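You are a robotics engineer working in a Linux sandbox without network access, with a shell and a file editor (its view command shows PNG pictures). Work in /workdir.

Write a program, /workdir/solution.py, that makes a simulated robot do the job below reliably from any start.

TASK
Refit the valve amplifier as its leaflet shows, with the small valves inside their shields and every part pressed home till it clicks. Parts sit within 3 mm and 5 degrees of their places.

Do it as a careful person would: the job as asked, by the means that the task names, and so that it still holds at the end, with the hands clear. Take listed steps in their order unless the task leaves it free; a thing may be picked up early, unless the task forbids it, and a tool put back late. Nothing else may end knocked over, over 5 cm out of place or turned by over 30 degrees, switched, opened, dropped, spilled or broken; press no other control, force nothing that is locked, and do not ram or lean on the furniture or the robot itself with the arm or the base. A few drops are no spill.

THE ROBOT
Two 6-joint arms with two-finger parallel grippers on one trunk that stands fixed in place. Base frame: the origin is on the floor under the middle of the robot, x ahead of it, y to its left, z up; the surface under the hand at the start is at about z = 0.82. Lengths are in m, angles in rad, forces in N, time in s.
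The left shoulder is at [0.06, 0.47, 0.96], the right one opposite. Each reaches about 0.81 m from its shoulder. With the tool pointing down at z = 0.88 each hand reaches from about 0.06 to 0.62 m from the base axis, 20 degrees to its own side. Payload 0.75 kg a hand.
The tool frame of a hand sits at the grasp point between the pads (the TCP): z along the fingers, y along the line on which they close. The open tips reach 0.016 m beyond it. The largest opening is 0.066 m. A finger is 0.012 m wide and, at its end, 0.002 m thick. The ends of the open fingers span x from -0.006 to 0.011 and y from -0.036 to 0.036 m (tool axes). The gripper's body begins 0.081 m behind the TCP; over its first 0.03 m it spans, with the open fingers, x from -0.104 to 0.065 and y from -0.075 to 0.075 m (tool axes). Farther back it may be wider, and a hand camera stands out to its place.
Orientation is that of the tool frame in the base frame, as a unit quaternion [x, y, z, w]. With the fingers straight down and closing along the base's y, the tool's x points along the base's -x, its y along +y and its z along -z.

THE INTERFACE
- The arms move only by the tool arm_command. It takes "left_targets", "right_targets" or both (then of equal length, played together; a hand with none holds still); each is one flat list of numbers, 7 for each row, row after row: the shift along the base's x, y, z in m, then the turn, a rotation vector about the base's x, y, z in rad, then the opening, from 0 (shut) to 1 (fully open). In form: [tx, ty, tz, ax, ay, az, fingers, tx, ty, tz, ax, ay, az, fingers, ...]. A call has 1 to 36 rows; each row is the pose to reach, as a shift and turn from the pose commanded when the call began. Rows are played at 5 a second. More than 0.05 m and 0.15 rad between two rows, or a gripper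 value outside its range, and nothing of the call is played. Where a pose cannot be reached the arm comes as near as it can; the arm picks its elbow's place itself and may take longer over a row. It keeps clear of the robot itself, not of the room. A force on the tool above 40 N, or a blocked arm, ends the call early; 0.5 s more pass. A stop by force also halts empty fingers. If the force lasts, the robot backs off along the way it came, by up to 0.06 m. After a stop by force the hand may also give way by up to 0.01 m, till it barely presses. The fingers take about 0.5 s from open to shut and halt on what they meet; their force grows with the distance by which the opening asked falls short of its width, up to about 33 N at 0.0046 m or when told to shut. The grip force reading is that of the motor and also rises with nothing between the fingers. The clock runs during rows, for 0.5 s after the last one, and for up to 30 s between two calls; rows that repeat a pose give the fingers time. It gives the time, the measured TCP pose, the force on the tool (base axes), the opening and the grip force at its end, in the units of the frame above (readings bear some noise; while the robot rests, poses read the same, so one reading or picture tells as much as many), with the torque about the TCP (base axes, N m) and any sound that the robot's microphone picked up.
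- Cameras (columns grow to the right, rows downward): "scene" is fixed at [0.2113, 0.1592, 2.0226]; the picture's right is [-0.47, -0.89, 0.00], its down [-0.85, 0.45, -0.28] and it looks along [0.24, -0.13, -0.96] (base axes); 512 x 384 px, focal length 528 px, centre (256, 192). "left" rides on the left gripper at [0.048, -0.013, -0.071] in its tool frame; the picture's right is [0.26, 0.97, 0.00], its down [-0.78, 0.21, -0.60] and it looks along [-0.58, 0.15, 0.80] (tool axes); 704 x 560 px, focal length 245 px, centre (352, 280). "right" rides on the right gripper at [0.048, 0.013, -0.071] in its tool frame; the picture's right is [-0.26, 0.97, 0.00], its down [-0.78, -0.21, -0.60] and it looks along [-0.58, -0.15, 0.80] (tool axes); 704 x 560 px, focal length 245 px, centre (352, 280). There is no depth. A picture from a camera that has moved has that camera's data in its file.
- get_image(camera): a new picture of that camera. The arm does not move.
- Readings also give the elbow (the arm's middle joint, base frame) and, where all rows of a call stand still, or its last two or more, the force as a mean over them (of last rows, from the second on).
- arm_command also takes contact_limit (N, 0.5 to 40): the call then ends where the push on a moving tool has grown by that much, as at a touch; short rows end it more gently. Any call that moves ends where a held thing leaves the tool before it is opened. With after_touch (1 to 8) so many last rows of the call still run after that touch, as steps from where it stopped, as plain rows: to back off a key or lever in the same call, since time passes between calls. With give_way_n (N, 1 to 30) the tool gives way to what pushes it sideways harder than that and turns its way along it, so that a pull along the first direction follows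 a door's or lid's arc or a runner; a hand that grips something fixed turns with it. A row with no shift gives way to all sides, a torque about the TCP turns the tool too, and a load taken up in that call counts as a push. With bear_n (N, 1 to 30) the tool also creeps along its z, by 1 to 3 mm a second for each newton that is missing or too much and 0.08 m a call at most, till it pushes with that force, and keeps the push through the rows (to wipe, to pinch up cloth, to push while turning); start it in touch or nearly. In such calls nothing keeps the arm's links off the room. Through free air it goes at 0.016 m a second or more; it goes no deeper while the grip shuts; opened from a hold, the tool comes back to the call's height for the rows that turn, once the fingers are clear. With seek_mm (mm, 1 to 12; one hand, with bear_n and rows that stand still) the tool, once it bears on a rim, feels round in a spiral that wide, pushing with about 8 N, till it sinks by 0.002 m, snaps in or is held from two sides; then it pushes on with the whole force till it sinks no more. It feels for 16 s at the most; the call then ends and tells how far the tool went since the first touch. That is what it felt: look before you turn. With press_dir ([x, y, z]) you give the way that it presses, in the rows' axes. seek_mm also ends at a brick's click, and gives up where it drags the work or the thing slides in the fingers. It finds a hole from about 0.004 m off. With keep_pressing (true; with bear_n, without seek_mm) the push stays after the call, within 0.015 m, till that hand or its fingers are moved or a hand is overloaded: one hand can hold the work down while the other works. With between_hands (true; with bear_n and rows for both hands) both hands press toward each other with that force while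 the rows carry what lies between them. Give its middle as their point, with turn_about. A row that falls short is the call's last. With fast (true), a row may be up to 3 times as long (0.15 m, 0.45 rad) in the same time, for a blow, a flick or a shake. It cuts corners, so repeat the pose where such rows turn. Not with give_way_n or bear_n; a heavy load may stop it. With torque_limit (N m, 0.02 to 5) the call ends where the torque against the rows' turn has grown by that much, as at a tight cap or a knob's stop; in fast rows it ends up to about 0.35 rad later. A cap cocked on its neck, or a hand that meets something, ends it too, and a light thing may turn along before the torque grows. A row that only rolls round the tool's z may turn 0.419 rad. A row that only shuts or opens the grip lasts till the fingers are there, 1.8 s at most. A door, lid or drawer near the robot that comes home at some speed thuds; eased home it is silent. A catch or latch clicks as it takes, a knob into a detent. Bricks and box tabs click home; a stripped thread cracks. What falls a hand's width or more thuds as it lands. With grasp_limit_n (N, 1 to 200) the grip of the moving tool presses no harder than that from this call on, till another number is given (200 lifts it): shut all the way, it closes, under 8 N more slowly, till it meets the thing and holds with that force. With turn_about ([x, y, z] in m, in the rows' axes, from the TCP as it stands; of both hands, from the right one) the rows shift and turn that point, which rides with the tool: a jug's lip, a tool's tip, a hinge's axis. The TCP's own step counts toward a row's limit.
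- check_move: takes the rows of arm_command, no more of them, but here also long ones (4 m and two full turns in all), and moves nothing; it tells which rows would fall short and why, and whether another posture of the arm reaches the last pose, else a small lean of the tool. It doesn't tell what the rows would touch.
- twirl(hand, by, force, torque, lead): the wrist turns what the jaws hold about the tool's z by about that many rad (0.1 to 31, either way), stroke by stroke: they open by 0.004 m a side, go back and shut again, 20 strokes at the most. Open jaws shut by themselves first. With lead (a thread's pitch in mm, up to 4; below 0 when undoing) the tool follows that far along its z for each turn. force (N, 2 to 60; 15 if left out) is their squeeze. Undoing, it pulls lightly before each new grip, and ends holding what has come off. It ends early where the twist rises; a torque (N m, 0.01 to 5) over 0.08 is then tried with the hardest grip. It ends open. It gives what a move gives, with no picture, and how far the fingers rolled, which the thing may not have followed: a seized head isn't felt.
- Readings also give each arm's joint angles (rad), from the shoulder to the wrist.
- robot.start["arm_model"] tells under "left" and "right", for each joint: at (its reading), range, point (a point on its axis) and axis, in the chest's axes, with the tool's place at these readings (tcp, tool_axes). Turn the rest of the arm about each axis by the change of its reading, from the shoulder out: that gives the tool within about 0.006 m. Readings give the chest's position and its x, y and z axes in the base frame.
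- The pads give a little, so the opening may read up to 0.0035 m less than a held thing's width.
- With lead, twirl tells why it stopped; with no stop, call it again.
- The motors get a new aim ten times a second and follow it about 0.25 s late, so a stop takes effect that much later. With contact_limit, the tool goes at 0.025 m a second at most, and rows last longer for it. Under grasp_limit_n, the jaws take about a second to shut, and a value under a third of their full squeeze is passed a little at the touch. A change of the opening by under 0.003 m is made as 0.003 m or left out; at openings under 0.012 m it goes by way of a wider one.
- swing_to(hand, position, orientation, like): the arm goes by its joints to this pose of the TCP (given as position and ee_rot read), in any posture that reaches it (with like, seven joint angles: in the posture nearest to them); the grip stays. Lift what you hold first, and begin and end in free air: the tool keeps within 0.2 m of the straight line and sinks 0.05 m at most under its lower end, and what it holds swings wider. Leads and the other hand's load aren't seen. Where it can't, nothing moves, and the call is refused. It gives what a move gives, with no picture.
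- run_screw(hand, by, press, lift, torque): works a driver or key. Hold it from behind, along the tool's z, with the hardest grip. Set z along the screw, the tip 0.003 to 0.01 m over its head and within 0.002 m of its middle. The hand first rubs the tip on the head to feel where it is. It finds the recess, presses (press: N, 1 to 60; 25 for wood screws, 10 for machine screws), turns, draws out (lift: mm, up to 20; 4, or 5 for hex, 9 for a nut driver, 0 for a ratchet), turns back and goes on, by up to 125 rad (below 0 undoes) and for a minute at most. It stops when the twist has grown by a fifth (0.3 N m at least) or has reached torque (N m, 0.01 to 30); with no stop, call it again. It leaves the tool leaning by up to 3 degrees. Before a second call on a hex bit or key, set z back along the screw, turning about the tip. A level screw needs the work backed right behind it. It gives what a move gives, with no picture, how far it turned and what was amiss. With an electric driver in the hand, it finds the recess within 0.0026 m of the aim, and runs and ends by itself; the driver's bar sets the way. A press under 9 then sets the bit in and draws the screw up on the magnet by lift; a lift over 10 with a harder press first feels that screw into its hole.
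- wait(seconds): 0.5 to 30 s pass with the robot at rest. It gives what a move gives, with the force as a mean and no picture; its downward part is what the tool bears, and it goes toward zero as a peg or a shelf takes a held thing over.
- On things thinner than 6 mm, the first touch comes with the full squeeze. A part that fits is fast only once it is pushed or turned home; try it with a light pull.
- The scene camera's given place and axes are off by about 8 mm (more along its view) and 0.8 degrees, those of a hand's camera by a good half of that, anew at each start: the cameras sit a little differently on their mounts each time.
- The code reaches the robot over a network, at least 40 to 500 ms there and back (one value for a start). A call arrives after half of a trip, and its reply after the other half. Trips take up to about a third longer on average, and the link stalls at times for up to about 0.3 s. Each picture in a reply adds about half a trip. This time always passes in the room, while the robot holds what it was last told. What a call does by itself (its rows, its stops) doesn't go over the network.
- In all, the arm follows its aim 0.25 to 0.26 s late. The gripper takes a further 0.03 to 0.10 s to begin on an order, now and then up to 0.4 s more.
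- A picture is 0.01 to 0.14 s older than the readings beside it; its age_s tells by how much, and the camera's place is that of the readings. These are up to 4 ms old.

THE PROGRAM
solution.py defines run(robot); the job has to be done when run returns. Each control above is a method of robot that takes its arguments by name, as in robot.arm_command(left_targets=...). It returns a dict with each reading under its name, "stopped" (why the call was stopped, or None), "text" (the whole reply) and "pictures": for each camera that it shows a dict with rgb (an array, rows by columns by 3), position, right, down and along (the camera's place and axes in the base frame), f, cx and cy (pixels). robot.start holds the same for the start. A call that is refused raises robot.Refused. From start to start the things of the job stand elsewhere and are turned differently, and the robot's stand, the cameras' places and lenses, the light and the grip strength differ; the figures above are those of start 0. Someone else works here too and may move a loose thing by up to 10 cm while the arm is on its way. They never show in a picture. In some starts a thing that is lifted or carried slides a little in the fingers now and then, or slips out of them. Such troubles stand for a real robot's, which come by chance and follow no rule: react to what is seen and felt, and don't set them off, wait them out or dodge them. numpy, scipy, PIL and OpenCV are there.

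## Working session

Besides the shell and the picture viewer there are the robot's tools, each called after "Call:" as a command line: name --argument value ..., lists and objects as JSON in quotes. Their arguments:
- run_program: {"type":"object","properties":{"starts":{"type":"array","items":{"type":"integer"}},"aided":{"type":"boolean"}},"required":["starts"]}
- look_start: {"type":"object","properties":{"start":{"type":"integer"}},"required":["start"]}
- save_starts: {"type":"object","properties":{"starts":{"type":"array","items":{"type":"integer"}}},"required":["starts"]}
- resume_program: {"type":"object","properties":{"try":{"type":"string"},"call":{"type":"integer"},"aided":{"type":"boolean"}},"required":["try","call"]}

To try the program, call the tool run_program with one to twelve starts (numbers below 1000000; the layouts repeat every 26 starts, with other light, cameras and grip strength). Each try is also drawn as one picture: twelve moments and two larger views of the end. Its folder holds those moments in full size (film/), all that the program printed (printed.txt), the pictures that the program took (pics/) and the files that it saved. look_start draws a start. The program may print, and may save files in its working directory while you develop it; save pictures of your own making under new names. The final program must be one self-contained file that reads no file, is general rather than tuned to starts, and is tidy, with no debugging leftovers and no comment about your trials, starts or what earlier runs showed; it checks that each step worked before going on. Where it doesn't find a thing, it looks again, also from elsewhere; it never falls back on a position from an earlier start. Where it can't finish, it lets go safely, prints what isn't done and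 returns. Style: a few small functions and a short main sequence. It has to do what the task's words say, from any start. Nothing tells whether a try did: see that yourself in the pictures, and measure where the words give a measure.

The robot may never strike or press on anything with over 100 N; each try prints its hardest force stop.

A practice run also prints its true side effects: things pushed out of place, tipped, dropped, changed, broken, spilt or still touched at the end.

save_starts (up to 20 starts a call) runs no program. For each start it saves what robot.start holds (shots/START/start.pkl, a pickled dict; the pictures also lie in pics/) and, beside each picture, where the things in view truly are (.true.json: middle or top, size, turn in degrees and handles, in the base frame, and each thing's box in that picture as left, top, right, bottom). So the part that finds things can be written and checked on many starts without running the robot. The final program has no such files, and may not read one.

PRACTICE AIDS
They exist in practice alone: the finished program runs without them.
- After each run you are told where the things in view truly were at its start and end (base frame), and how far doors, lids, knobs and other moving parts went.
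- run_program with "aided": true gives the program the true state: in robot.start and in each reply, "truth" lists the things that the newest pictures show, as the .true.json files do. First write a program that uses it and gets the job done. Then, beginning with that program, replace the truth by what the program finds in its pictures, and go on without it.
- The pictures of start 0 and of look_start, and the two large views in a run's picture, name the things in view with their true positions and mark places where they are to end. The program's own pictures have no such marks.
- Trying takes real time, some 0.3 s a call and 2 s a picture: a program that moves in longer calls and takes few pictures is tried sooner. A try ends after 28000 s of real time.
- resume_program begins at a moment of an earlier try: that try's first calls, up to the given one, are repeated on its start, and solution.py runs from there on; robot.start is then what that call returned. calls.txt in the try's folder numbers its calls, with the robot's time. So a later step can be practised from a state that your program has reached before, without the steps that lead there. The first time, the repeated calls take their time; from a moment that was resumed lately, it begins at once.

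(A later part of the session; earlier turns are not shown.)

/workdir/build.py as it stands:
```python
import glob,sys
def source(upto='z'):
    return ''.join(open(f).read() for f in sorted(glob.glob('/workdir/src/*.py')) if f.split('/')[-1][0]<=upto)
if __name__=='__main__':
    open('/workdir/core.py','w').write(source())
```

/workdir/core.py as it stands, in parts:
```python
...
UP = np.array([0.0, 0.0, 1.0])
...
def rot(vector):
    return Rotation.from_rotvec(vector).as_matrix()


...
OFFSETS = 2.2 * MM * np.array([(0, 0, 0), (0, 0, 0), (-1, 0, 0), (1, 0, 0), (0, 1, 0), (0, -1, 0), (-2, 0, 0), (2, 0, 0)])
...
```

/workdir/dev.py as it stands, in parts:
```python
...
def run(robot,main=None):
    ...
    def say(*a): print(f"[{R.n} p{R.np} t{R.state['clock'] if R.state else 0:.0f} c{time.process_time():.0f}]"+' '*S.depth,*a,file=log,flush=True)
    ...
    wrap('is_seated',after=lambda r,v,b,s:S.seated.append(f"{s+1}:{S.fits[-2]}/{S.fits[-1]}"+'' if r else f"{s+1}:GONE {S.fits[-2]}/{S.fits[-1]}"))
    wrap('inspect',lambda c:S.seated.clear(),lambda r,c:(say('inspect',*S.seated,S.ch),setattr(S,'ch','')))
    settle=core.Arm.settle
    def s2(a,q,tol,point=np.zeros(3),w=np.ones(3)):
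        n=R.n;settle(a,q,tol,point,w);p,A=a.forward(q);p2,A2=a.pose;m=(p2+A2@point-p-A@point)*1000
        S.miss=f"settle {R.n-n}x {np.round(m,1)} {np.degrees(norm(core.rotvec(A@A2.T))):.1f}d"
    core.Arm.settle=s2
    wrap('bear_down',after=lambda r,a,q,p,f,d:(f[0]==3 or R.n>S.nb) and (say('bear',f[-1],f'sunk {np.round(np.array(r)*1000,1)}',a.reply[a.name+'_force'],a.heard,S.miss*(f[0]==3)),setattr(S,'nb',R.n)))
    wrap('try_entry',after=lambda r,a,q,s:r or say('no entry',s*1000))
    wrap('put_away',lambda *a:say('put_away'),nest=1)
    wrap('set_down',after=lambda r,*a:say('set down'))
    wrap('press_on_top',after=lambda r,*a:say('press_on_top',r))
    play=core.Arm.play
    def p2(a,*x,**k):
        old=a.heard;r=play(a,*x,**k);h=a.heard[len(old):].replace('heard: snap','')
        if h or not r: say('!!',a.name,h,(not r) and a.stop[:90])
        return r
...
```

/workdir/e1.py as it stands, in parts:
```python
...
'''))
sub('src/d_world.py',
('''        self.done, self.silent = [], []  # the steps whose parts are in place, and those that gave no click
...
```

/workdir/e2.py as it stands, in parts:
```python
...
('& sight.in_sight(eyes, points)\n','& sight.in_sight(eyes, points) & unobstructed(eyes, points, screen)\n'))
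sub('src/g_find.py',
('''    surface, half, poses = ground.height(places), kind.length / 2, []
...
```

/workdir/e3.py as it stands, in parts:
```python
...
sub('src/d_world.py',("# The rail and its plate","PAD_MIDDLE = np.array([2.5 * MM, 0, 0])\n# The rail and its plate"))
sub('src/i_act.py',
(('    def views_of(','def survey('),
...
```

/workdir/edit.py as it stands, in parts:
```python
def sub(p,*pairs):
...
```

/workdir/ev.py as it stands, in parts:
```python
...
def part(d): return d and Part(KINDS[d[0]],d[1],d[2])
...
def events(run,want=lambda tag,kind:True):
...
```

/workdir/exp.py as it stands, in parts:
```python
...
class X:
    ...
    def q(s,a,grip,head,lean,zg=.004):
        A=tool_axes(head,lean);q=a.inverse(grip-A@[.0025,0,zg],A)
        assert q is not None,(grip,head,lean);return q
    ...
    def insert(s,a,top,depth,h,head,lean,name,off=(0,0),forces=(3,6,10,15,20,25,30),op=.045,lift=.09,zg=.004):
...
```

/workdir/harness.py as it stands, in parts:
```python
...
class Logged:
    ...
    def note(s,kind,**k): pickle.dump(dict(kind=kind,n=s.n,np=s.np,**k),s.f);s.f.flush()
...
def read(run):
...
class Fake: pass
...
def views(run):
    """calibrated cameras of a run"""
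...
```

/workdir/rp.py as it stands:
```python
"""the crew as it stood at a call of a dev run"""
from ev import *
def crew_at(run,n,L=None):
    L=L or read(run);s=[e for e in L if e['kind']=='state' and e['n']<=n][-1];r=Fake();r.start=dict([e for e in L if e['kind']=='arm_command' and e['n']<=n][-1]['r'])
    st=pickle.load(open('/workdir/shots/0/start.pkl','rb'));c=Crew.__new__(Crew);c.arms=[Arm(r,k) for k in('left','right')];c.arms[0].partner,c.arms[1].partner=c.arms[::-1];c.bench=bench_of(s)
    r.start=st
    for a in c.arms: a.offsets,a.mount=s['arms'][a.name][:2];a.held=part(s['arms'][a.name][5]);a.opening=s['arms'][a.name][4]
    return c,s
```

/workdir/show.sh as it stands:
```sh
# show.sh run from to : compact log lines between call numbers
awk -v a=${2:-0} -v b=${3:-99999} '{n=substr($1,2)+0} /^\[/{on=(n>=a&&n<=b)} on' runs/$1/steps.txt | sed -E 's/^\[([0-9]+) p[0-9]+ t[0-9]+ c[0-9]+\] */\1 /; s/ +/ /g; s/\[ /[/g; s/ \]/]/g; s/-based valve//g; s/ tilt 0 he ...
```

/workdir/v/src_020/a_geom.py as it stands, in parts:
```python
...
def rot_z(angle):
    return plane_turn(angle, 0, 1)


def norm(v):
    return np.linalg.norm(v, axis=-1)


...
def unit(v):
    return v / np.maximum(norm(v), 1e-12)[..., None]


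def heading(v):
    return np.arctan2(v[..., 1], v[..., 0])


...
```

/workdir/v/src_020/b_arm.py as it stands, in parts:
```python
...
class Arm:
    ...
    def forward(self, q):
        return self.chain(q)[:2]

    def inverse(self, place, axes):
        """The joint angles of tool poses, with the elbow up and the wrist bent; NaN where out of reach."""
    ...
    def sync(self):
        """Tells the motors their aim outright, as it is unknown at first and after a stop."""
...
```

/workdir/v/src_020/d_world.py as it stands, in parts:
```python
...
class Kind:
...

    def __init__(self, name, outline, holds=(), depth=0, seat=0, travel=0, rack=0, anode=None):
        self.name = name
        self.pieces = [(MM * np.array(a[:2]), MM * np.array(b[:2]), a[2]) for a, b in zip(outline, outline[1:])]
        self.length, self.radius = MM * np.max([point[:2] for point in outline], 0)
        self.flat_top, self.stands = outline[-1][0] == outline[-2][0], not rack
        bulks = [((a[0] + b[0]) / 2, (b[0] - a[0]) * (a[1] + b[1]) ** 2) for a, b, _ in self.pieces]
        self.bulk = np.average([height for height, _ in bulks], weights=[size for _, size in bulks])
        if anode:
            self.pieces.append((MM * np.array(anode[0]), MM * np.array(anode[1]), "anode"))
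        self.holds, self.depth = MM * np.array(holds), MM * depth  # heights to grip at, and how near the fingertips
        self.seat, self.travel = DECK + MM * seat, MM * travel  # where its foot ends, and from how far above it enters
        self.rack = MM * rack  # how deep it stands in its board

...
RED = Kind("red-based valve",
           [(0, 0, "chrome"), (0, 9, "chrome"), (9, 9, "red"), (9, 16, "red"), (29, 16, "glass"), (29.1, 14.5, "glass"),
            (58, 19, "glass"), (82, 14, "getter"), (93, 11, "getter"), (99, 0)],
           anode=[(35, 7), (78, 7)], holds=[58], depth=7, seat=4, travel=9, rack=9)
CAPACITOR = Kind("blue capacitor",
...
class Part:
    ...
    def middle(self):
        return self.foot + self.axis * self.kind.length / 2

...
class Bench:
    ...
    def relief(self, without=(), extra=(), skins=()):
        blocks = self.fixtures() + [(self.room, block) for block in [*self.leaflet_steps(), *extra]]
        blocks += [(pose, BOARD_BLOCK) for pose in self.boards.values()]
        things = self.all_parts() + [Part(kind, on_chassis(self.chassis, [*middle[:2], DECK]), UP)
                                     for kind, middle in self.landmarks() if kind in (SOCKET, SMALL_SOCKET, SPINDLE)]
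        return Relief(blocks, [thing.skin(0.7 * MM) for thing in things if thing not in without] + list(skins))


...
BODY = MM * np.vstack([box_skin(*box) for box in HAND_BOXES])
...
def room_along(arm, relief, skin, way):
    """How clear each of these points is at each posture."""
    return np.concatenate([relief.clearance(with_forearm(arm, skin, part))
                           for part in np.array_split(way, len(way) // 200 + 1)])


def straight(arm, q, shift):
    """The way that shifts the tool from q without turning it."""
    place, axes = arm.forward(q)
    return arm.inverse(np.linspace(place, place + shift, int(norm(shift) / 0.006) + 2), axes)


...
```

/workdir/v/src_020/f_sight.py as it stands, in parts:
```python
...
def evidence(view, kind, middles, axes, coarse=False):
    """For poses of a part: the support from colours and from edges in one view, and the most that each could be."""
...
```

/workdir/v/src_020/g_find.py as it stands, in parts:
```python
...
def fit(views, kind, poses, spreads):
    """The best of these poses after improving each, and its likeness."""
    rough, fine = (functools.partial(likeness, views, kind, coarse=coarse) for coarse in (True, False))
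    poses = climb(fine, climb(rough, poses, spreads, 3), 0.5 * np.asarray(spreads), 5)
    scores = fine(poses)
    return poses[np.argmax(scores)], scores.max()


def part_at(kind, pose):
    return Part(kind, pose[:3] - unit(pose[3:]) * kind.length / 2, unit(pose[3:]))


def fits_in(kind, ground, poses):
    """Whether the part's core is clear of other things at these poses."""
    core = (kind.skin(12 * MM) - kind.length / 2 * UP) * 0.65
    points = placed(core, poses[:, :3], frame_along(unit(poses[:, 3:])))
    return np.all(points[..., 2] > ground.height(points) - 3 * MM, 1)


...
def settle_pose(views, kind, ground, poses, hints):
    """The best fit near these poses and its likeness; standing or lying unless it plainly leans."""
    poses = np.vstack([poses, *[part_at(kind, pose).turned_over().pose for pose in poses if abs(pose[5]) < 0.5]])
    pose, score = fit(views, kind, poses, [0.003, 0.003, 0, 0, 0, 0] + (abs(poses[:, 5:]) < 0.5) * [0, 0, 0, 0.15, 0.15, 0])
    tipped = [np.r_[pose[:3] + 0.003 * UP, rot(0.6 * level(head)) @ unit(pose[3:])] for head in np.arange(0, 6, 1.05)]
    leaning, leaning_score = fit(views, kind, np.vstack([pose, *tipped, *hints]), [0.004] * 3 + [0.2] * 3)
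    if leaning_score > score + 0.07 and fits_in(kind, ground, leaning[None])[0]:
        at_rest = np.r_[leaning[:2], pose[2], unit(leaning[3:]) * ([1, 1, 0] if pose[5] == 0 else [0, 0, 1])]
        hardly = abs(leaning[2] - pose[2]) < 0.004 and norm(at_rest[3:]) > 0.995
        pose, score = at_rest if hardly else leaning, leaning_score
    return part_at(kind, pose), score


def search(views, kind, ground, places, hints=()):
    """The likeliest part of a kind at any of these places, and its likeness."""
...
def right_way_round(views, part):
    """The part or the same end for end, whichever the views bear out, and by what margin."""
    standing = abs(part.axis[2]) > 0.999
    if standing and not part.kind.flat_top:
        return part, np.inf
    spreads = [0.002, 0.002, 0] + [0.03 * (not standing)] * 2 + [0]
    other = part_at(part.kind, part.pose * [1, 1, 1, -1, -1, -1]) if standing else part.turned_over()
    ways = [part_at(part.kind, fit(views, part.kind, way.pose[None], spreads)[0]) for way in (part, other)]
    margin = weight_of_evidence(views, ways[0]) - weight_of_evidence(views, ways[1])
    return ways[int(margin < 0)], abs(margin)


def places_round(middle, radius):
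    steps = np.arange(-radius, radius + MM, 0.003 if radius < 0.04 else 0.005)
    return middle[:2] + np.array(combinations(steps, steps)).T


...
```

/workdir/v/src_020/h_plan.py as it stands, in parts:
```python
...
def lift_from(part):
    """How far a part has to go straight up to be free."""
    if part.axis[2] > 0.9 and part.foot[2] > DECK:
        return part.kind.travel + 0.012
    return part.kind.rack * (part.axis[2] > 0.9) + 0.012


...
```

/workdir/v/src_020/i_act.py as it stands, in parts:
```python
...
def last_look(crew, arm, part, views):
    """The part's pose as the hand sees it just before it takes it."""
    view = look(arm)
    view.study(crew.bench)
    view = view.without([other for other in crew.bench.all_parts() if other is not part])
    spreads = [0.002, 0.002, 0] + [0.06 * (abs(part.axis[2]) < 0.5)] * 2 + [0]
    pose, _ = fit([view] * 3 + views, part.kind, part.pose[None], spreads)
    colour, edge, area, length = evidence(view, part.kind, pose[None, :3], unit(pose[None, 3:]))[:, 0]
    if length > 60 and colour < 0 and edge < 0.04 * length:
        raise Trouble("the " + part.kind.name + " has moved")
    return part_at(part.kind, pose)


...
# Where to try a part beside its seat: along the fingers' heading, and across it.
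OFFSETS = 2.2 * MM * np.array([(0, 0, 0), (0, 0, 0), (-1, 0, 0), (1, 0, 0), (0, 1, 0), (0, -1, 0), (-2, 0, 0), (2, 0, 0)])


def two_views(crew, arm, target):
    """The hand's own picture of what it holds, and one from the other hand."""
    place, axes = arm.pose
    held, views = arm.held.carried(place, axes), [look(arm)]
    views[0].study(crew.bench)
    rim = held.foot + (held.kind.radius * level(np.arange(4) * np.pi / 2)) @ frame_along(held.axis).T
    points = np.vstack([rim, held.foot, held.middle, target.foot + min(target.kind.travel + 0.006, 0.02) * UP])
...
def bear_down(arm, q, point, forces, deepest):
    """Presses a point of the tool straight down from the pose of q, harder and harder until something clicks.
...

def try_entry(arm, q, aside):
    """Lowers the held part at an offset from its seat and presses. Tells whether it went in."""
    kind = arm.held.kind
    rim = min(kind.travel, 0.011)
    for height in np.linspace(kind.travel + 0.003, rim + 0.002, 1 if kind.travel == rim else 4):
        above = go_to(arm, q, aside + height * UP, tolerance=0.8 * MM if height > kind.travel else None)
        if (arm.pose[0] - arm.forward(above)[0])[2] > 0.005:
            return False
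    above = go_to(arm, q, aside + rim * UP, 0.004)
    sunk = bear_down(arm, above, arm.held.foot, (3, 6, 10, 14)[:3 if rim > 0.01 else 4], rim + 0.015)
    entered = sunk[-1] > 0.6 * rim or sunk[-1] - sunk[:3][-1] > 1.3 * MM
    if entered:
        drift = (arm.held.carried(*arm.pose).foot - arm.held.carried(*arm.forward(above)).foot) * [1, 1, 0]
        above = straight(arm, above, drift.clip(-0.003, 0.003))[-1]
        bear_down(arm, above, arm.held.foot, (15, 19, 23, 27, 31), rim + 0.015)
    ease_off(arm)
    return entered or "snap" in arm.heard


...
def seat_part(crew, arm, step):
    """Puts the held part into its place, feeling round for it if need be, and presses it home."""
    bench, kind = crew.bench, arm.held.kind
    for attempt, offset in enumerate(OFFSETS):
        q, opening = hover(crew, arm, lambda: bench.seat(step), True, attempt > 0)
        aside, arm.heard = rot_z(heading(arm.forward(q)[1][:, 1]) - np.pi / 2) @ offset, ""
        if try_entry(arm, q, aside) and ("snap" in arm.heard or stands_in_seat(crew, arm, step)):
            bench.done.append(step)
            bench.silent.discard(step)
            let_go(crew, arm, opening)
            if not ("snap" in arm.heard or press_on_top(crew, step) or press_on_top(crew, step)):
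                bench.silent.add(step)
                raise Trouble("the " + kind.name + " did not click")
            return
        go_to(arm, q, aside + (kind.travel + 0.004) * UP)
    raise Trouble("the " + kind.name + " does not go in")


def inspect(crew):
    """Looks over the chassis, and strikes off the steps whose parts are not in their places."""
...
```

View /workdir/v/m1.jpg

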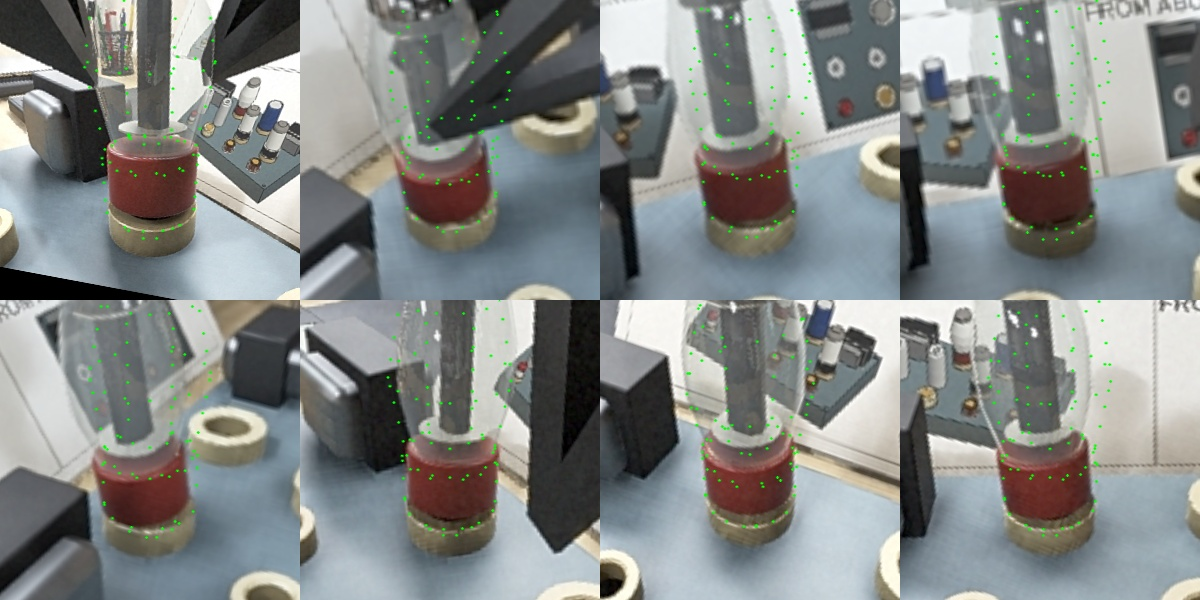

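```bash
cd /workdir && cat edit.py; cat exp.py | head -40; python - <<'E'
from edit import sub
sub('src/d_world.py',
("seat=0, travel=0, rack=0, anode=None):\n        self.name = name\n","seat=0, travel=0, rack=0, anode=None, rocks=0.0):\n        self.name, self.rocks = name, rocks  # a part with a belly may lie this far off level\n"),
("holds=[58], depth=7, seat=4, travel=9, rack=9)","holds=[58], depth=7, seat=4, travel=9, rack=9, rocks=0.08)"))
sub('src/g_find.py',
("def fits_in(kind","""def leeway(kind, poses, shift, turn):
    \"\"\"How far to vary poses of a part at rest: a standing one only slides, a lying one also turns.\"\"\"
    lying = [0, 0, 0.015 * kind.rocks, turn, turn, min(turn, kind.rocks)]
    return [shift, shift, 0, 0, 0, 0] + (abs(poses[:, 5:]) < 0.5) * lying


def refit(views, part, turn):
    \"\"\"A part at rest, moved a little to suit the views.\"\"\"
    poses = part.pose[None]
    return part_at(part.kind, fit(views, part.kind, poses, leeway(part.kind, poses, 0.002, turn))[0])


def fits_in(kind"""),
("[0.003, 0.003, 0, 0, 0, 0] + (abs(poses[:, 5:]) < 0.5) * [0, 0, 0, 0.15, 0.15, 0])","leeway(kind, poses, 0.003, 0.15))"),
("        at_rest = np.r_[leaning[:2], pose[2], unit(leaning[3:]) * ([1, 1, 0] if pose[5] == 0 else [0, 0, 1])]\n",
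 "        at_rest = np.r_[leaning[:2], pose[2], unit(leaning[3:]) * ([1, 1, 0] if abs(pose[5]) < 0.5 else UP)]\n"),
("""    spreads = [0.002, 0.002, 0] + [0.03 * (not standing)] * 2 + [0]
""",""),
("[part_at(part.kind, fit(views, part.kind, way.pose[None], spreads)[0]) for way in (part, other)]","[refit(views, way, 0.03) for way in (part, other)]"))
sub('src/i_act.py',
("""    spreads = [0.002, 0.002, 0] + [0.06 * (abs(part.axis[2]) < 0.5)] * 2 + [0]
    pose, _ = fit([view] * 3 + views, part.kind, part.pose[None], spreads)
    colour, edge, area, length = evidence(view, part.kind, pose[None, :3], unit(pose[None, 3:]))[:, 0]
""","""    seen = refit([view] * 3 + views, part, 0.06)
    colour, edge, _, length = evidence(view, part.kind, seen.middle[None], seen.axis[None])[:, 0]
"""),
("""has moved")
    return part_at(part.kind, pose)""","""has moved")
    return seen"""),
("def try_entry(arm, q, aside):",'''def press_home(arm, relief, q, deepest):
    """Presses the held part in from the pose of q. While it does not click it is rocked, as it may be askew."""
    (place, axes), foot = arm.forward(q), arm.held.foot
    bear_down(arm, q, foot, (15, 19, 23, 27, 31), deepest)
    for turn in ROCKING:
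        turned = rot(fingers_frame(axes) @ turn) @ axes
        rocked = arm.inverse(place + (axes - turned) @ foot, turned)
        if np.isfinite(rocked[0]) and room_along(arm, relief, BODY * [1, arm.side, 1], rocked[None]).min() > 0.01:
            bear_down(arm, rocked, foot, (16, 24, 31), deepest)


def try_entry(arm, relief, q, aside):'''),
("""        above = straight(arm, above, drift.clip(-0.003, 0.003))[-1]
        bear_down(arm, above, arm.held.foot, (15, 19, 23, 27, 31), rim + 0.015)
""","""        press_home(arm, relief, straight(arm, above, drift.clip(-0.003, 0.003))[-1], rim + 0.015)
"""),
("""rot_z(heading(arm.forward(q)[1][:, 1]) - np.pi / 2) @ offset, \"\"
        if try_entry(arm, q, aside) and""","""fingers_frame(arm.forward(q)[1]) @ offset, \"\"
        if try_entry(arm, bench.relief(), q, aside) and"""),
("""(-2, 0, 0), (2, 0, 0)])

""","""(-2, 0, 0), (2, 0, 0)])
ROCKING = [(0, 0.13, 0), (0, -0.13, 0), (0.08, 0, 0), (-0.08, 0, 0), (0, 0, 0)]  # turns about the same axes


def fingers_frame(axes):
    \"\"\"Level axes with y along the jaws.\"\"\"
    return rot_z(heading(axes[:, 1]) - np.pi / 2)

"""))
sub('dev.py',("lambda r,a,q,s:r or say('no entry'","lambda r,a,rl,q,s:r or say('no entry'"))
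E
python build.py && cat > tred.py <<'E'
from ev import *
for e in events('020_start29',lambda tag,k:tag=='look' and k is RED):
    p=e['part'];V=e['views'];b=e['bench'];me=min(b.parts,key=lambda o:norm(o.middle-p.middle))
    f,s=search(V,RED,b.relief(without=[me]),places_round(p.middle,.02),[p.pose]);print(f.axis,s)
    f,m=right_way_round(V,f);print(f.axis,m,(f.middle-e['true']['mid'])*1000,lift_from(f))
E
python tred.py
```

```text
def sub(p,*pairs):
    p='/workdir/'+p;s=open(p).read()
    for a,b in pairs:
        if isinstance(a,tuple):
            i=s.index(a[0]);j=s.index(a[1],i) if a[1] else len(s);s=s[:i]+b+s[j:]
        else:
            assert s.count(a)==1,(p,a,s.count(a));s=s.replace(a,b)
    open(p,'w').write(s)
from harness import *
from core import *
class X:
    """experiment helpers"""
    def __init__(s,robot,resume=None):
        s.robot=robot=Logged(robot);s.st=which_start()
        s.arms=s.L,s.R=[Arm(robot,'left'),Arm(robot,'right')]
        if resume:
            e=[e for e in read(resume[0]) if e['kind']=='state' and e['n']<=resume[1]][-1];s.c=e['c']
            for a in s.arms: a.offsets,a.mount,a.aim,a.slack,a.opening=e['arms'][a.name]
        else:
            s.c,S=calibrate(s.arms,find_chassis(Camera.of(robot.start['pictures']['scene'])))
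        robot.note('cal',c=s.c,cal={a.name:(a.offsets,a.mount) for a in s.arms});s.save()
    def save(s): s.robot.note('state',c=s.c,arms={a.name:(a.offsets,a.mount,a.aim,a.slack,a.opening) for a in s.arms});print('saved at call',s.robot.n)
    def mine(s,p): return to_mine(p,s.c,cy(s.st))
    def foot(s,name,k=0):
        t=sorted([t for t in things(s.st) if t['name']==name],key=lambda t:t['centre'])[k]
        return s.mine(t['centre'][:2]+[t['foot_top_z'][0]])
    def q(s,a,grip,head,lean,zg=.004):
        A=tool_axes(head,lean);q=a.inverse(grip-A@[.0025,0,zg],A)
        assert q is not None,(grip,head,lean);return q
    def show(s,a,tag,ref=None):
        r=a.reply;p,A=a.pose;n=a.name
        d='' if ref is None else f"d {(p-a.forward(ref)[0])*1000} rot {np.degrees(rotvec(A@a.forward(ref)[1].T))}"
        extra=[l for l in r['text'].split('\n') if not l.startswith(('left','right','clock','chest','taken'))]
        print(f"[{s.robot.n}] {tag} {d} F {r[n+'_force']} w {a.width*1000:.1f} g {r[n+'_gripper_force']} {r['stopped'] or ''} {extra or ''}")
        s.robot.note('aim',hand=n,aim=a.aim,q=a.joints,tag=tag,F=r[n+'_force'],T=r[n+'_wrist_torque'])
    def line(s,a,g0,g1,head,lean,step=.02,n=4,zg=.004):
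        a.move([s.q(a,g0+(g1-g0)*t,head,lean,zg) for t in np.linspace(0,1,n+1)[1:]],step)
    def pick(s,a,g,head,lean,opening,lift=.1,limit=200):
        a.opening=opening;a.move([s.q(a,g+lift*UP,head,lean)]);s.line(a,g+lift*UP,g,head,lean);q=s.q(a,g,head,lean);s.show(a,'at',q)
        a.settle(q);s.show(a,'settled',q);a.picture();a.grip(0,grasp_limit_n=limit);s.show(a,'gripped',q)
        s.line(a,g,g+lift*UP,head,lean);s.show(a,'lifted');a.picture()
    def truth(s,name):
        r=s.robot.get_image(camera='scene')
        for t in r['truth'] if isinstance(r['truth'],list) else r['truth']['things']:
            if name in t['name'] and 'centre' in t: print('   ',t['name'],(np.array(t['centre'])-[.58,cy(s.st),0])*1000,t.get('tilt'),t.get('foot_top_z'))
    def load(s,a,q,point,force):
        p,A,P,D=a.chain(q);return np.array([.005,.0047,.0033,.015,.01,.02])*(np.cross(D,point-P)@force)
    def insert(s,a,top,depth,h,head,lean,name,off=(0,0),forces=(3,6,10,15,20,25,30),op=.045,lift=.09,zg=.004):
[0. 0. 1.] 0.237907643734367
[0. 0. 1.] inf [-0.67 -0.25  0.5 ] 0.021
[-0.7   0.71 -0.07] 0.35392589634260796
[-0.7   0.7  -0.11] 1.4446452874980196 [-0.69  1.65  0.38] 0.012
```

```bash
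cd /workdir && cat >> rp.py <<'E'
def resumed(R,S,run,n):
    """the crew of a dev run, on the resumed robot"""
    L=read(run);c,s=crew_at(run,n,L);hv=[e for e in L if e['kind']=='hover' and s['n']<=e['n']<=n]
    first=[e for e in L if e['kind']=='get_image']
    for a in c.arms:
        e=[e for e in first if e['args']['camera']==a.name][0];r=Fake()
        r.start=dict(e['r']['state'],pictures={a.name:dict(e['r']['pic'],rgb=np.zeros((560,704,3),np.uint8))});r.Refused=R.Refused
        for m in('arm_command','swing_to','get_image'): setattr(r,m,getattr(R,m))
        a.robot=r;a.reply=R.wait(seconds=.5);a.sync()
        if hv and hv[-1]['arm']==a.name:
            a.held=part(hv[-1]['held']);a.opening=0;c.bench.parts=[p for p in c.bench.parts if norm(p.pose-part(s['part']).pose)>1e-9]
    S.crew=c;R.note('cal',c=c.bench.room,cal={a.name:(a.offsets,a.mount) for a in c.arms});return c
E
cat > solution.py <<'E'
import sys; sys.path.insert(0,'/workdir')
import dev,core,rp
def main(R,S):
    c=rp.resumed(R,S,'020_start29',173);core.OFFSETS=core.OFFSETS[[3,3,7]]
    core.seat_part(c,c.arms[1],0);core.inspect(c)
def run(robot): dev.run(robot,main)
E
sed -n 170,175p runs/020_start29/calls.txt | cut -c1-100
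```

```text
170 346.4 s get_image
171 351.6 s arm_command
172 351.7 s get_image
173 356.9 s arm_command
174 359.9 s arm_command
175 360.9 s arm_command
```

Call:
resume_program --try "020_start29" --call 173 --aided true

```text
start 29: the program ran to its end; ended at 442 s after 42 calls; force stops 0; side effects: none; picture: runs/021_start29/film.png
truly, at the start (base frame, m): red-based valve middle [0.559, 0.248, 0.878], turned -89.0 degrees; blue capacitor middle [0.56, 0.176, 0.861], turned -89.0 degrees; black-based valve middle [0.562, 0.104, 0.872], turned -89.0 degrees; black-based valve middle [0.504, 0.103, 0.872], turned -89.0 degrees; small valve middle [0.501, 0.247, 0.858], turned -89.0 degrees; small valve middle [0.502, 0.175, 0.858], turned -89.0 degrees; valve shield middle [0.624, -0.311, 0.87], turned -102.0 degrees; valve shield middle [0.609, -0.382, 0.87], turned -102.0 degrees; red pilot jewel middle [0.52, -0.486, 0.829], turned 28.0 degrees; cream knob middle [0.592, -0.43, 0.847], turned -12.0 degrees; brown knob middle [0.552, -0.369, 0.847], turned -102.0 degrees; brown knob middle [0.552, -0.292, 0.847], turned 69.0 degrees; postal scale power switch middle [0.525, 0.545, 0.851], turned to -10.0 degrees (shut -10.0, open 10.0); amplifier chassis middle [0.58, -0.105, 0.864], turned -90.0 degrees; postal scale tare button middle [0.525, 0.38, 0.849], slid to -0.0 (shut 0.0, open 0.003); knob board middle [0.58, -0.375, 0.829], turned -102.0 degrees
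truly, at the end (base frame, m): red-based valve middle [0.627, -0.08, 0.914], turned 23.0 degrees; blue capacitor middle [0.56, 0.176, 0.861], turned -89.0 degrees; black-based valve middle [0.562, 0.104, 0.872], turned -88.0 degrees; black-based valve middle [0.504, 0.103, 0.872], turned -89.0 degrees; small valve middle [0.501, 0.247, 0.858], turned -89.0 degrees; small valve middle [0.502, 0.175, 0.858], turned -89.0 degrees; valve shield middle [0.624, -0.311, 0.87], turned -102.0 degrees; valve shield middle [0.609, -0.382, 0.87], turned -102.0 degrees; red pilot jewel middle [0.52, -0.486, 0.829], turned 28.0 degrees; cream knob middle [0.592, -0.43, 0.847], turned -12.0 degrees; brown knob middle [0.552, -0.369, 0.847], turned -102.0 degrees; brown knob middle [0.552, -0.292, 0.847], turned 69.0 degrees; amplifier chassis middle [0.58, -0.105, 0.864], turned -90.0 degrees; knob board middle [0.58, -0.375, 0.829], turned -102.0 degrees; amplifier leaflet middle [0.802, -0.133, 0.953], turned -89.0 degrees; postal scale power switch middle [0.525, 0.545, 0.851], turned to -10.0 degrees (shut -10.0, open 10.0)
truly, parts that move: postal scale power switch turns from -10 (shut) to 10 (open) degrees: -10 at the start, -10 to -10 on the way, -10 at the end; postal scale tare button slides from 0 (shut) to 3 (open) mm: -0 at the start, -0 to -0 on the way, -0 at the end; barcode scanner power switch turns from -10 (shut) to 10 (open) degrees: -10 at the start, -10 to -10 on the way, -10 at the end; impulse sealer arm turns from -48 (shut) to 0 (open) degrees: -48 at the start, -48 to -48 on the way, -48 at the end
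calls 42 pics 8 cpu 5 real 208 MB 225
```

```bash
cd /workdir && bash show.sh 021_start29; python - <<'E'
from harness import *
L=read('021_start29');last=None
for e in L:
        for t in (e.get('r',{}).get('truth') or []):
            if t['name'].startswith('red-b'):
                s=(t['centre'],t['tilt'])
                if s!=last: print(e['n'],s,end='; ')
                last=s
        h=[l for l in e.get('r',{}).get('text','').splitlines() if l.startswith('heard')]
        if h: print(e['n'],h)
E
printf "import sys; sys.path.insert(0,'/workdir')\nfrom dev import run\n" > solution.py
```

```text
10 held [-1. 0.5 -1.] [-0.7 0.4 -0.7] [1.2 -0.7 -1.] turn 0.4 s 0.11 tilt 0.5 err [-2.4 1.5 -2.] tt 7 ch [1.8 -0.8 0.3] 0.14 
17 bear 14 sunk [1.1 2.6 3.5 4.7 6.5] [2.3, 1.5, 14.1] settle 1x [-0.3 0.2 -0.4] 0.2d
22 bear 31 sunk [6.5 7.5 10.1 10.2 10.3 10.4] [-10.2, -8.1, 32.6] 
25 bear 31 sunk [10.4 9.3 9.2 9.4] [-8.7, -5.3, 32.5] 
26 bear 31 sunk [9.4 13.7] [8.1, 7.1, 14.6] heard: snap 
42 inspect 1:0.2/0.16 ch [0.5 -0.3 -0.] 0.22 
1 ([0.629, -0.081, 0.932], 8); 4 ([0.628, -0.081, 0.932], 8); 5 ([0.628, -0.081, 0.936], 6); 6 ([0.628, -0.081, 0.935], 7); 11 ([0.629, -0.08, 0.927], 7); 13 ([0.629, -0.081, 0.923], 7); 14 ([0.629, -0.081, 0.922], 7); 15 ([0.631, -0.08, 0.921], 7); 16 ([0.632, -0.08, 0.92], 7); 17 ([0.632, -0.08, 0.918], 6); 18 ([0.632, -0.08, 0.917], 6); 19 ([0.632, -0.08, 0.915], 6); 22 ([0.632, -0.079, 0.915], 6); 23 ([0.636, -0.078, 0.916], 12); 26 ([0.627, -0.08, 0.914], 0); 26 ['heard: snap']
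```

Call:
run_program --starts '[36,38,41,43,44,45]' --aided true

```text
start 36: the program ran to its end; ended at 1479 s after 633 calls; force stops 0; side effects: none; picture: runs/022_start36/film.png
truly, at the start (base frame, m): red-based valve middle [0.6, 0.344, 0.878], turned -97.0 degrees; blue capacitor middle [0.591, 0.272, 0.861], turned -97.0 degrees; black-based valve middle [0.583, 0.201, 0.872], turned -97.0 degrees; black-based valve middle [0.525, 0.208, 0.872], turned -97.0 degrees; small valve middle [0.528, 0.398, 0.83], turned 105.0 degrees; small valve middle [0.534, 0.279, 0.858], turned -97.0 degrees; valve shield middle [0.612, -0.221, 0.87], turned -94.0 degrees; valve shield middle [0.606, -0.293, 0.87], turned -94.0 degrees; red pilot jewel middle [0.601, -0.365, 0.846], turned -94.0 degrees; cream knob middle [0.554, -0.217, 0.847], turned -94.0 degrees; brown knob middle [0.56, -0.264, 0.847], turned 134.0 degrees; brown knob middle [0.543, -0.361, 0.847], turned -94.0 degrees; postal scale power switch middle [0.524, 0.645, 0.851], turned to -10.0 degrees (shut -10.0, open 10.0); amplifier chassis middle [0.58, -0.005, 0.864], turned -90.0 degrees; knob board middle [0.577, -0.291, 0.829], turned -94.0 degrees; postal scale tare button middle [0.525, 0.48, 0.849], slid to -0.0 (shut 0.0, open 0.003)
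truly, at the end (base frame, m): red-based valve middle [0.628, 0.019, 0.914], turned -51.0 degrees; blue capacitor middle [0.628, -0.046, 0.897], turned 60.0 degrees; black-based valve middle [0.572, -0.097, 0.907], turned -137.0 degrees; black-based valve middle [0.572, -0.027, 0.907], turned 163.0 degrees; small valve middle [0.572, 0.103, 0.893], turned -117.0 degrees; valve shield middle [0.572, 0.043, 0.895], turned -167.0 degrees; valve shield middle [0.572, 0.103, 0.895], turned -80.0 degrees; red pilot jewel middle [0.522, 0.103, 0.882], turned -140.0 degrees; cream knob middle [0.523, 0.043, 0.874], turned -154.0 degrees; brown knob middle [0.522, -0.027, 0.874], turned 171.0 degrees; brown knob middle [0.522, -0.097, 0.874], turned -74.0 degrees; postal scale tare button middle [0.525, 0.48, 0.849], slid to -0.0 (shut 0.0, open 0.003); padded envelope middle [0.35, -0.81, 0.827], turned -88.0 degrees; valve board middle [0.562, 0.276, 0.829], turned -97.0 degrees; thank-you card middle [0.58, -0.71, 0.82], turned -90.0 degrees; postal scale middle [0.65, 0.56, 0.843], turned -90.0 degrees
truly, parts that move: postal scale power switch turns from -10 (shut) to 10 (open) degrees: -10 at the start, -10 to -10 on the way, -10 at the end; postal scale tare button slides from 0 (shut) to 3 (open) mm: -0 at the start, -0 to -0 on the way, -0 at the end; barcode scanner power switch turns from -10 (shut) to 10 (open) degrees: -10 at the start, -10 to -10 on the way, -10 at the end; impulse sealer timer dial turns from 0 (shut) to 120 (open) degrees: 0 at the start, 0 to 0 on the way, 0 at the end; impulse sealer arm turns from -48 (shut) to 0 (open) degrees: -48 at the start, -48 to -48 on the way, -48 at the end
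calls 633 pics 146 cpu 164 real 2864 MB 397

start 38: the program ran to its end; ended at 1198 s after 570 calls; force stops 0; side effects: none; picture: runs/022_start38/film.png
truly, at the start (base frame, m): red-based valve middle [0.564, 0.326, 0.878], turned -89.0 degrees; blue capacitor middle [0.565, 0.254, 0.861], turned -89.0 degrees; black-based valve middle [0.566, 0.182, 0.872], turned -89.0 degrees; black-based valve middle [0.508, 0.181, 0.872], turned -89.0 degrees; small valve middle [0.506, 0.325, 0.858], turned -89.0 degrees; small valve middle [0.507, 0.253, 0.858], turned -89.0 degrees; valve shield middle [0.635, -0.253, 0.87], turned -95.0 degrees; valve shield middle [0.51, -0.322, 0.834], turned 173.0 degrees; red pilot jewel middle [0.623, -0.396, 0.846], turned -95.0 degrees; cream knob middle [0.578, -0.263, 0.847], turned 4.0 degrees; brown knob middle [0.584, -0.312, 0.847], turned -169.0 degrees; brown knob middle [0.565, -0.391, 0.847], turned -95.0 degrees; padded envelope middle [0.35, -0.86, 0.827], turned -88.0 degrees; postal scale power switch middle [0.524, 0.595, 0.851], turned to -10.0 degrees (shut -10.0, open 10.0); thank-you card middle [0.58, -0.76, 0.82], turned -90.0 degrees; postal scale tare button middle [0.525, 0.43, 0.849], slid to -0.0 (shut 0.0, open 0.003)
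truly, at the end (base frame, m): red-based valve middle [0.627, -0.03, 0.914], turned -139.0 degrees; blue capacitor middle [0.627, -0.097, 0.897], turned 79.0 degrees; black-based valve middle [0.572, -0.147, 0.907], turned 128.0 degrees; black-based valve middle [0.572, -0.077, 0.907], turned -170.0 degrees; small valve middle [0.572, 0.053, 0.893], turned -78.0 degrees; valve shield middle [0.572, 0.053, 0.895], turned -148.0 degrees; valve shield middle [0.572, -0.007, 0.895], turned 105.0 degrees; red pilot jewel middle [0.522, 0.053, 0.882], turned -12.0 degrees; cream knob middle [0.523, -0.007, 0.874], turned -46.0 degrees; brown knob middle [0.522, -0.147, 0.874], turned 160.0 degrees; brown knob middle [0.522, -0.077, 0.874], turned -97.0 degrees; postal scale power switch middle [0.524, 0.595, 0.851], turned to -10.0 degrees (shut -10.0, open 10.0); postal scale tare button middle [0.525, 0.43, 0.849], slid to -0.0 (shut 0.0, open 0.003); postal scale middle [0.65, 0.51, 0.843], turned -90.0 degrees; knob board middle [0.599, -0.322, 0.829], turned -95.0 degrees; valve board middle [0.536, 0.254, 0.829], turned -89.0 degrees
truly, parts that move: postal scale power switch turns from -10 (shut) to 10 (open) degrees: -10 at the start, -10 to -10 on the way, -10 at the end; postal scale tare button slides from 0 (shut) to 3 (open) mm: -0 at the start, -0 to -0 on the way, -0 at the end; barcode scanner power switch turns from -10 (shut) to 10 (open) degrees: -10 at the start, -10 to -10 on the way, -10 at the end; impulse sealer timer dial turns from 0 (shut) to 120 (open) degrees: 0 at the start, 0 to 0 on the way, 0 at the end; impulse sealer arm turns from -48 (shut) to 0 (open) degrees: -48 at the start, -48 to -48 on the way, -48 at the end
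calls 570 pics 129 cpu 132 real 2347 MB 401

start 41: the program ran to its end; ended at 1489 s after 649 calls; force stops 0; side effects: none; picture: runs/022_start41/film.png
truly, at the start (base frame, m): red-based valve middle [0.596, 0.355, 0.878], turned -88.0 degrees; blue capacitor middle [0.599, 0.283, 0.861], turned -88.0 degrees; black-based valve middle [0.602, 0.211, 0.872], turned -88.0 degrees; black-based valve middle [0.544, 0.208, 0.872], turned -88.0 degrees; small valve middle [0.538, 0.352, 0.858], turned -88.0 degrees; small valve middle [0.494, 0.268, 0.83], turned -90.0 degrees; valve shield middle [0.596, -0.214, 0.87], turned -93.0 degrees; valve shield middle [0.566, -0.286, 0.852], turned -168.0 degrees; red pilot jewel middle [0.588, -0.357, 0.846], turned -93.0 degrees; cream knob middle [0.485, -0.262, 0.835], turned 64.0 degrees; brown knob middle [0.556, -0.399, 0.832], turned 4.0 degrees; brown knob middle [0.454, -0.349, 0.829], turned -97.0 degrees; postal scale power switch middle [0.525, 0.645, 0.851], turned to -10.0 degrees (shut -10.0, open 10.0); postal scale tare button middle [0.525, 0.48, 0.849], slid to -0.0 (shut 0.0, open 0.003); amplifier chassis middle [0.58, -0.005, 0.864], turned -90.0 degrees; postal scale middle [0.65, 0.56, 0.843], turned -90.0 degrees
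truly, at the end (base frame, m): red-based valve middle [0.627, 0.02, 0.914], turned -28.0 degrees; blue capacitor middle [0.627, -0.047, 0.897], turned 10.0 degrees; black-based valve middle [0.572, -0.097, 0.907], turned -25.0 degrees; black-based valve middle [0.572, -0.027, 0.907], turned -138.0 degrees; small valve middle [0.572, 0.103, 0.893], turned -98.0 degrees; valve shield middle [0.572, 0.103, 0.895], turned -71.0 degrees; valve shield middle [0.572, 0.043, 0.895], turned -173.0 degrees; red pilot jewel middle [0.522, 0.103, 0.882], turned -9.0 degrees; cream knob middle [0.523, 0.043, 0.874], turned -105.0 degrees; brown knob middle [0.522, -0.097, 0.874], turned 26.0 degrees; brown knob middle [0.522, -0.027, 0.874], turned 1.0 degrees; postal scale tare button middle [0.525, 0.48, 0.849], slid to -0.0 (shut 0.0, open 0.003); postal scale power switch middle [0.525, 0.645, 0.851], turned to -10.0 degrees (shut -10.0, open 10.0); padded envelope middle [0.35, -0.81, 0.827], turned -88.0 degrees; knob board middle [0.563, -0.284, 0.829], turned -94.0 degrees; valve board middle [0.569, 0.282, 0.829], turned -88.0 degrees
truly, parts that move: postal scale power switch turns from -10 (shut) to 10 (open) degrees: -10 at the start, -10 to -10 on the way, -10 at the end; postal scale tare button slides from 0 (shut) to 3 (open) mm: -0 at the start, -0 to -0 on the way, -0 at the end; barcode scanner power switch turns from -10 (shut) to 10 (open) degrees: -10 at the start, -10 to -10 on the way, -10 at the end; impulse sealer timer dial turns from 0 (shut) to 120 (open) degrees: 0 at the start, 0 to 0 on the way, 0 at the end; impulse sealer arm turns from -48 (shut) to 0 (open) degrees: -48 at the start, -48 to -48 on the way, -48 at the end
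calls 649 pics 159 cpu 171 real 2881 MB 397

start 43: the program ran to its end; ended at 1268 s after 568 calls; force stops 0; side effects: none; picture: runs/022_start43/film.png
truly, at the start (base frame, m): red-based valve middle [0.572, 0.27, 0.878], turned -95.0 degrees; blue capacitor middle [0.566, 0.199, 0.861], turned -95.0 degrees; black-based valve middle [0.56, 0.127, 0.872], turned -95.0 degrees; black-based valve middle [0.502, 0.132, 0.872], turned -95.0 degrees; small valve middle [0.514, 0.275, 0.858], turned -95.0 degrees; small valve middle [0.508, 0.204, 0.858], turned -95.0 degrees; valve shield middle [0.62, -0.323, 0.87], turned -86.0 degrees; valve shield middle [0.636, -0.476, 0.852], turned -122.0 degrees; red pilot jewel middle [0.514, -0.368, 0.83], turned -179.0 degrees; cream knob middle [0.551, -0.307, 0.847], turned 50.0 degrees; brown knob middle [0.568, -0.399, 0.847], turned -86.0 degrees; brown knob middle [0.552, -0.455, 0.847], turned -146.0 degrees; valve board middle [0.537, 0.201, 0.829], turned -95.0 degrees; amplifier chassis middle [0.58, -0.105, 0.864], turned -90.0 degrees; postal scale tare button middle [0.525, 0.38, 0.849], slid to -0.0 (shut 0.0, open 0.003); barcode scanner power switch middle [0.674, 0.24, 0.843], turned to -10.0 degrees (shut -10.0, open 10.0)
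truly, at the end (base frame, m): red-based valve middle [0.628, -0.08, 0.914], turned 81.0 degrees; blue capacitor middle [0.626, -0.147, 0.897], turned 8.0 degrees; black-based valve middle [0.572, -0.197, 0.907], turned -46.0 degrees; black-based valve middle [0.572, -0.127, 0.907], turned 175.0 degrees; valve shield middle [0.572, 0.003, 0.895], turned -45.0 degrees; valve shield middle [0.572, -0.057, 0.895], turned -175.0 degrees; red pilot jewel middle [0.522, 0.003, 0.882], turned -97.0 degrees; cream knob middle [0.523, -0.057, 0.874], turned 59.0 degrees; brown knob middle [0.522, -0.127, 0.874], turned -95.0 degrees; brown knob middle [0.522, -0.197, 0.874], turned -136.0 degrees; postal scale tare button middle [0.525, 0.38, 0.849], slid to -0.0 (shut 0.0, open 0.003); knob board middle [0.597, -0.397, 0.829], turned -86.0 degrees; postal scale middle [0.65, 0.46, 0.843], turned -90.0 degrees
truly, parts that move: postal scale tare button slides from 0 (shut) to 3 (open) mm: -0 at the start, -0 to -0 on the way, -0 at the end; barcode scanner power switch turns from -10 (shut) to 10 (open) degrees: -10 at the start, -10 to -10 on the way, -10 at the end; postal scale power switch turns from -10 (shut) to 10 (open) degrees: -10 at the start, -10 to -10 on the way, -10 at the end; impulse sealer timer dial turns from 0 (shut) to 120 (open) degrees: 0 at the start, 0 to 0 on the way, 0 at the end; impulse sealer arm turns from -48 (shut) to 0 (open) degrees: -48 at the start, -48 to -48 on the way, -48 at the end
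calls 568 pics 127 cpu 130 real 2494 MB 402

start 44: the program ran to its end; ended at 1785 s after 736 calls; force stops 0; side effects: none; picture: runs/022_start44/film.png
truly, at the start (base frame, m): red-based valve middle [0.595, 0.343, 0.878], turned -88.0 degrees; blue capacitor middle [0.597, 0.271, 0.861], turned -88.0 degrees; black-based valve middle [0.599, 0.199, 0.872], turned -88.0 degrees; black-based valve middle [0.541, 0.197, 0.872], turned -88.0 degrees; small valve middle [0.516, 0.386, 0.83], turned -5.0 degrees; small valve middle [0.539, 0.269, 0.858], turned -88.0 degrees; valve shield middle [0.556, -0.307, 0.852], turned -118.0 degrees; valve shield middle [0.649, -0.209, 0.852], turned -179.0 degrees; red pilot jewel middle [0.605, -0.403, 0.829], turned -164.0 degrees; cream knob middle [0.578, -0.213, 0.847], turned -90.0 degrees; brown knob middle [0.649, -0.361, 0.847], turned -144.0 degrees; brown knob middle [0.578, -0.357, 0.847], turned -90.0 degrees; padded envelope middle [0.35, -0.81, 0.827], turned -88.0 degrees; postal scale power switch middle [0.525, 0.645, 0.851], turned to -10.0 degrees (shut -10.0, open 10.0); thank-you card middle [0.58, -0.71, 0.82], turned -90.0 degrees; parcel middle [0.31, -1.05, 0.845], turned -100.0 degrees
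truly, at the end (base frame, m): red-based valve middle [0.627, 0.02, 0.914], turned -38.0 degrees; blue capacitor middle [0.627, -0.047, 0.897], turned 79.0 degrees; black-based valve middle [0.573, -0.097, 0.907], turned -124.0 degrees; black-based valve middle [0.573, -0.028, 0.907], turned -69.0 degrees; small valve middle [0.572, 0.103, 0.893], turned -118.0 degrees; valve shield middle [0.572, 0.103, 0.895], turned -90.0 degrees; valve shield middle [0.572, 0.043, 0.895], turned 166.0 degrees; red pilot jewel middle [0.522, 0.103, 0.882], turned -141.0 degrees; cream knob middle [0.523, 0.043, 0.874], turned -119.0 degrees; brown knob middle [0.522, -0.097, 0.874], turned -112.0 degrees; brown knob middle [0.522, -0.027, 0.874], turned -41.0 degrees; postal scale tare button middle [0.525, 0.48, 0.849], slid to -0.0 (shut 0.0, open 0.003); postal scale power switch middle [0.525, 0.645, 0.851], turned to -10.0 degrees (shut -10.0, open 10.0); padded envelope middle [0.35, -0.81, 0.827], turned -88.0 degrees; thank-you card middle [0.58, -0.71, 0.82], turned -90.0 degrees; postal scale middle [0.65, 0.56, 0.843], turned -90.0 degrees
truly, parts that move: postal scale power switch turns from -10 (shut) to 10 (open) degrees: -10 at the start, -10 to -10 on the way, -10 at the end; postal scale tare button slides from 0 (shut) to 3 (open) mm: -0 at the start, -0 to -0 on the way, -0 at the end; barcode scanner power switch turns from -10 (shut) to 10 (open) degrees: -10 at the start, -10 to -10 on the way, -10 at the end; tape gun tape roll turns from 0 (shut) to 360 (open) degrees: 0 at the start, 0 to 0 on the way, 0 at the end; impulse sealer timer dial turns from 0 (shut) to 120 (open) degrees: 0 at the start, 0 to 0 on the way, 0 at the end; impulse sealer arm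 turns from -48 (shut) to 0 (open) degrees: -48 at the start, -48 to -48 on the way, -48 at the end
Trouble: the valve shield has moved
calls 736 pics 198 cpu 201 real 3393 MB 430

start 45: the program ran to its end; ended at 1406 s after 642 calls; force stops 0; side effects: none; picture: runs/022_start45/film.png
truly, at the start (base frame, m): red-based valve middle [0.591, 0.394, 0.878], turned -87.0 degrees; blue capacitor middle [0.595, 0.322, 0.861], turned -87.0 degrees; black-based valve middle [0.598, 0.25, 0.872], turned -87.0 degrees; black-based valve middle [0.448, 0.214, 0.835], turned 94.0 degrees; small valve middle [0.533, 0.391, 0.858], turned -87.0 degrees; small valve middle [0.537, 0.319, 0.858], turned -87.0 degrees; valve shield middle [0.632, -0.17, 0.87], turned -94.0 degrees; valve shield middle [0.627, -0.242, 0.87], turned -94.0 degrees; red pilot jewel middle [0.622, -0.313, 0.846], turned -94.0 degrees; cream knob middle [0.559, -0.16, 0.847], turned 51.0 degrees; brown knob middle [0.558, -0.267, 0.847], turned 113.0 degrees; brown knob middle [0.565, -0.309, 0.847], turned -94.0 degrees; padded envelope middle [0.35, -0.76, 0.827], turned -88.0 degrees; thank-you card middle [0.58, -0.66, 0.82], turned -90.0 degrees; valve board middle [0.566, 0.32, 0.829], turned -87.0 degrees; amplifier chassis middle [0.58, 0.045, 0.864], turned -90.0 degrees
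truly, at the end (base frame, m): red-based valve middle [0.627, 0.07, 0.914], turned -134.0 degrees; blue capacitor middle [0.627, 0.003, 0.897], turned 3.0 degrees; black-based valve middle [0.572, 0.023, 0.907], turned -126.0 degrees; black-based valve middle [0.572, -0.048, 0.907], turned -109.0 degrees; small valve middle [0.572, 0.153, 0.893], turned -109.0 degrees; small valve middle [0.572, 0.093, 0.893], turned -97.0 degrees; valve shield middle [0.572, 0.093, 0.895], turned -32.0 degrees; valve shield middle [0.572, 0.153, 0.895], turned -30.0 degrees; red pilot jewel middle [0.522, 0.153, 0.882], turned -52.0 degrees; cream knob middle [0.523, 0.093, 0.874], turned 81.0 degrees; brown knob middle [0.522, 0.023, 0.874], turned -144.0 degrees; brown knob middle [0.522, -0.047, 0.874], turned -74.0 degrees; postal scale tare button middle [0.525, 0.53, 0.849], slid to -0.0 (shut 0.0, open 0.003); padded envelope middle [0.35, -0.76, 0.827], turned -88.0 degrees; valve board middle [0.564, 0.32, 0.829], turned -86.0 degrees; thank-you card middle [0.58, -0.66, 0.82], turned -90.0 degrees
truly, parts that move: postal scale tare button slides from 0 (shut) to 3 (open) mm: -0 at the start, -0 to -0 on the way, -0 at the end; postal scale power switch turns from -10 (shut) to 10 (open) degrees: -10 at the start, -10 to -10 on the way, -10 at the end; barcode scanner power switch turns from -10 (shut) to 10 (open) degrees: -10 at the start, -10 to -10 on the way, -10 at the end; impulse sealer arm turns from -48 (shut) to 0 (open) degrees: -48 at the start, -48 to -48 on the way, -48 at the end; impulse sealer timer dial turns from 0 (shut) to 120 (open) degrees: 0 at the start, 0 to 0 on the way, 0 at the end
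calls 642 pics 141 cpu 152 real 2838 MB 402
```

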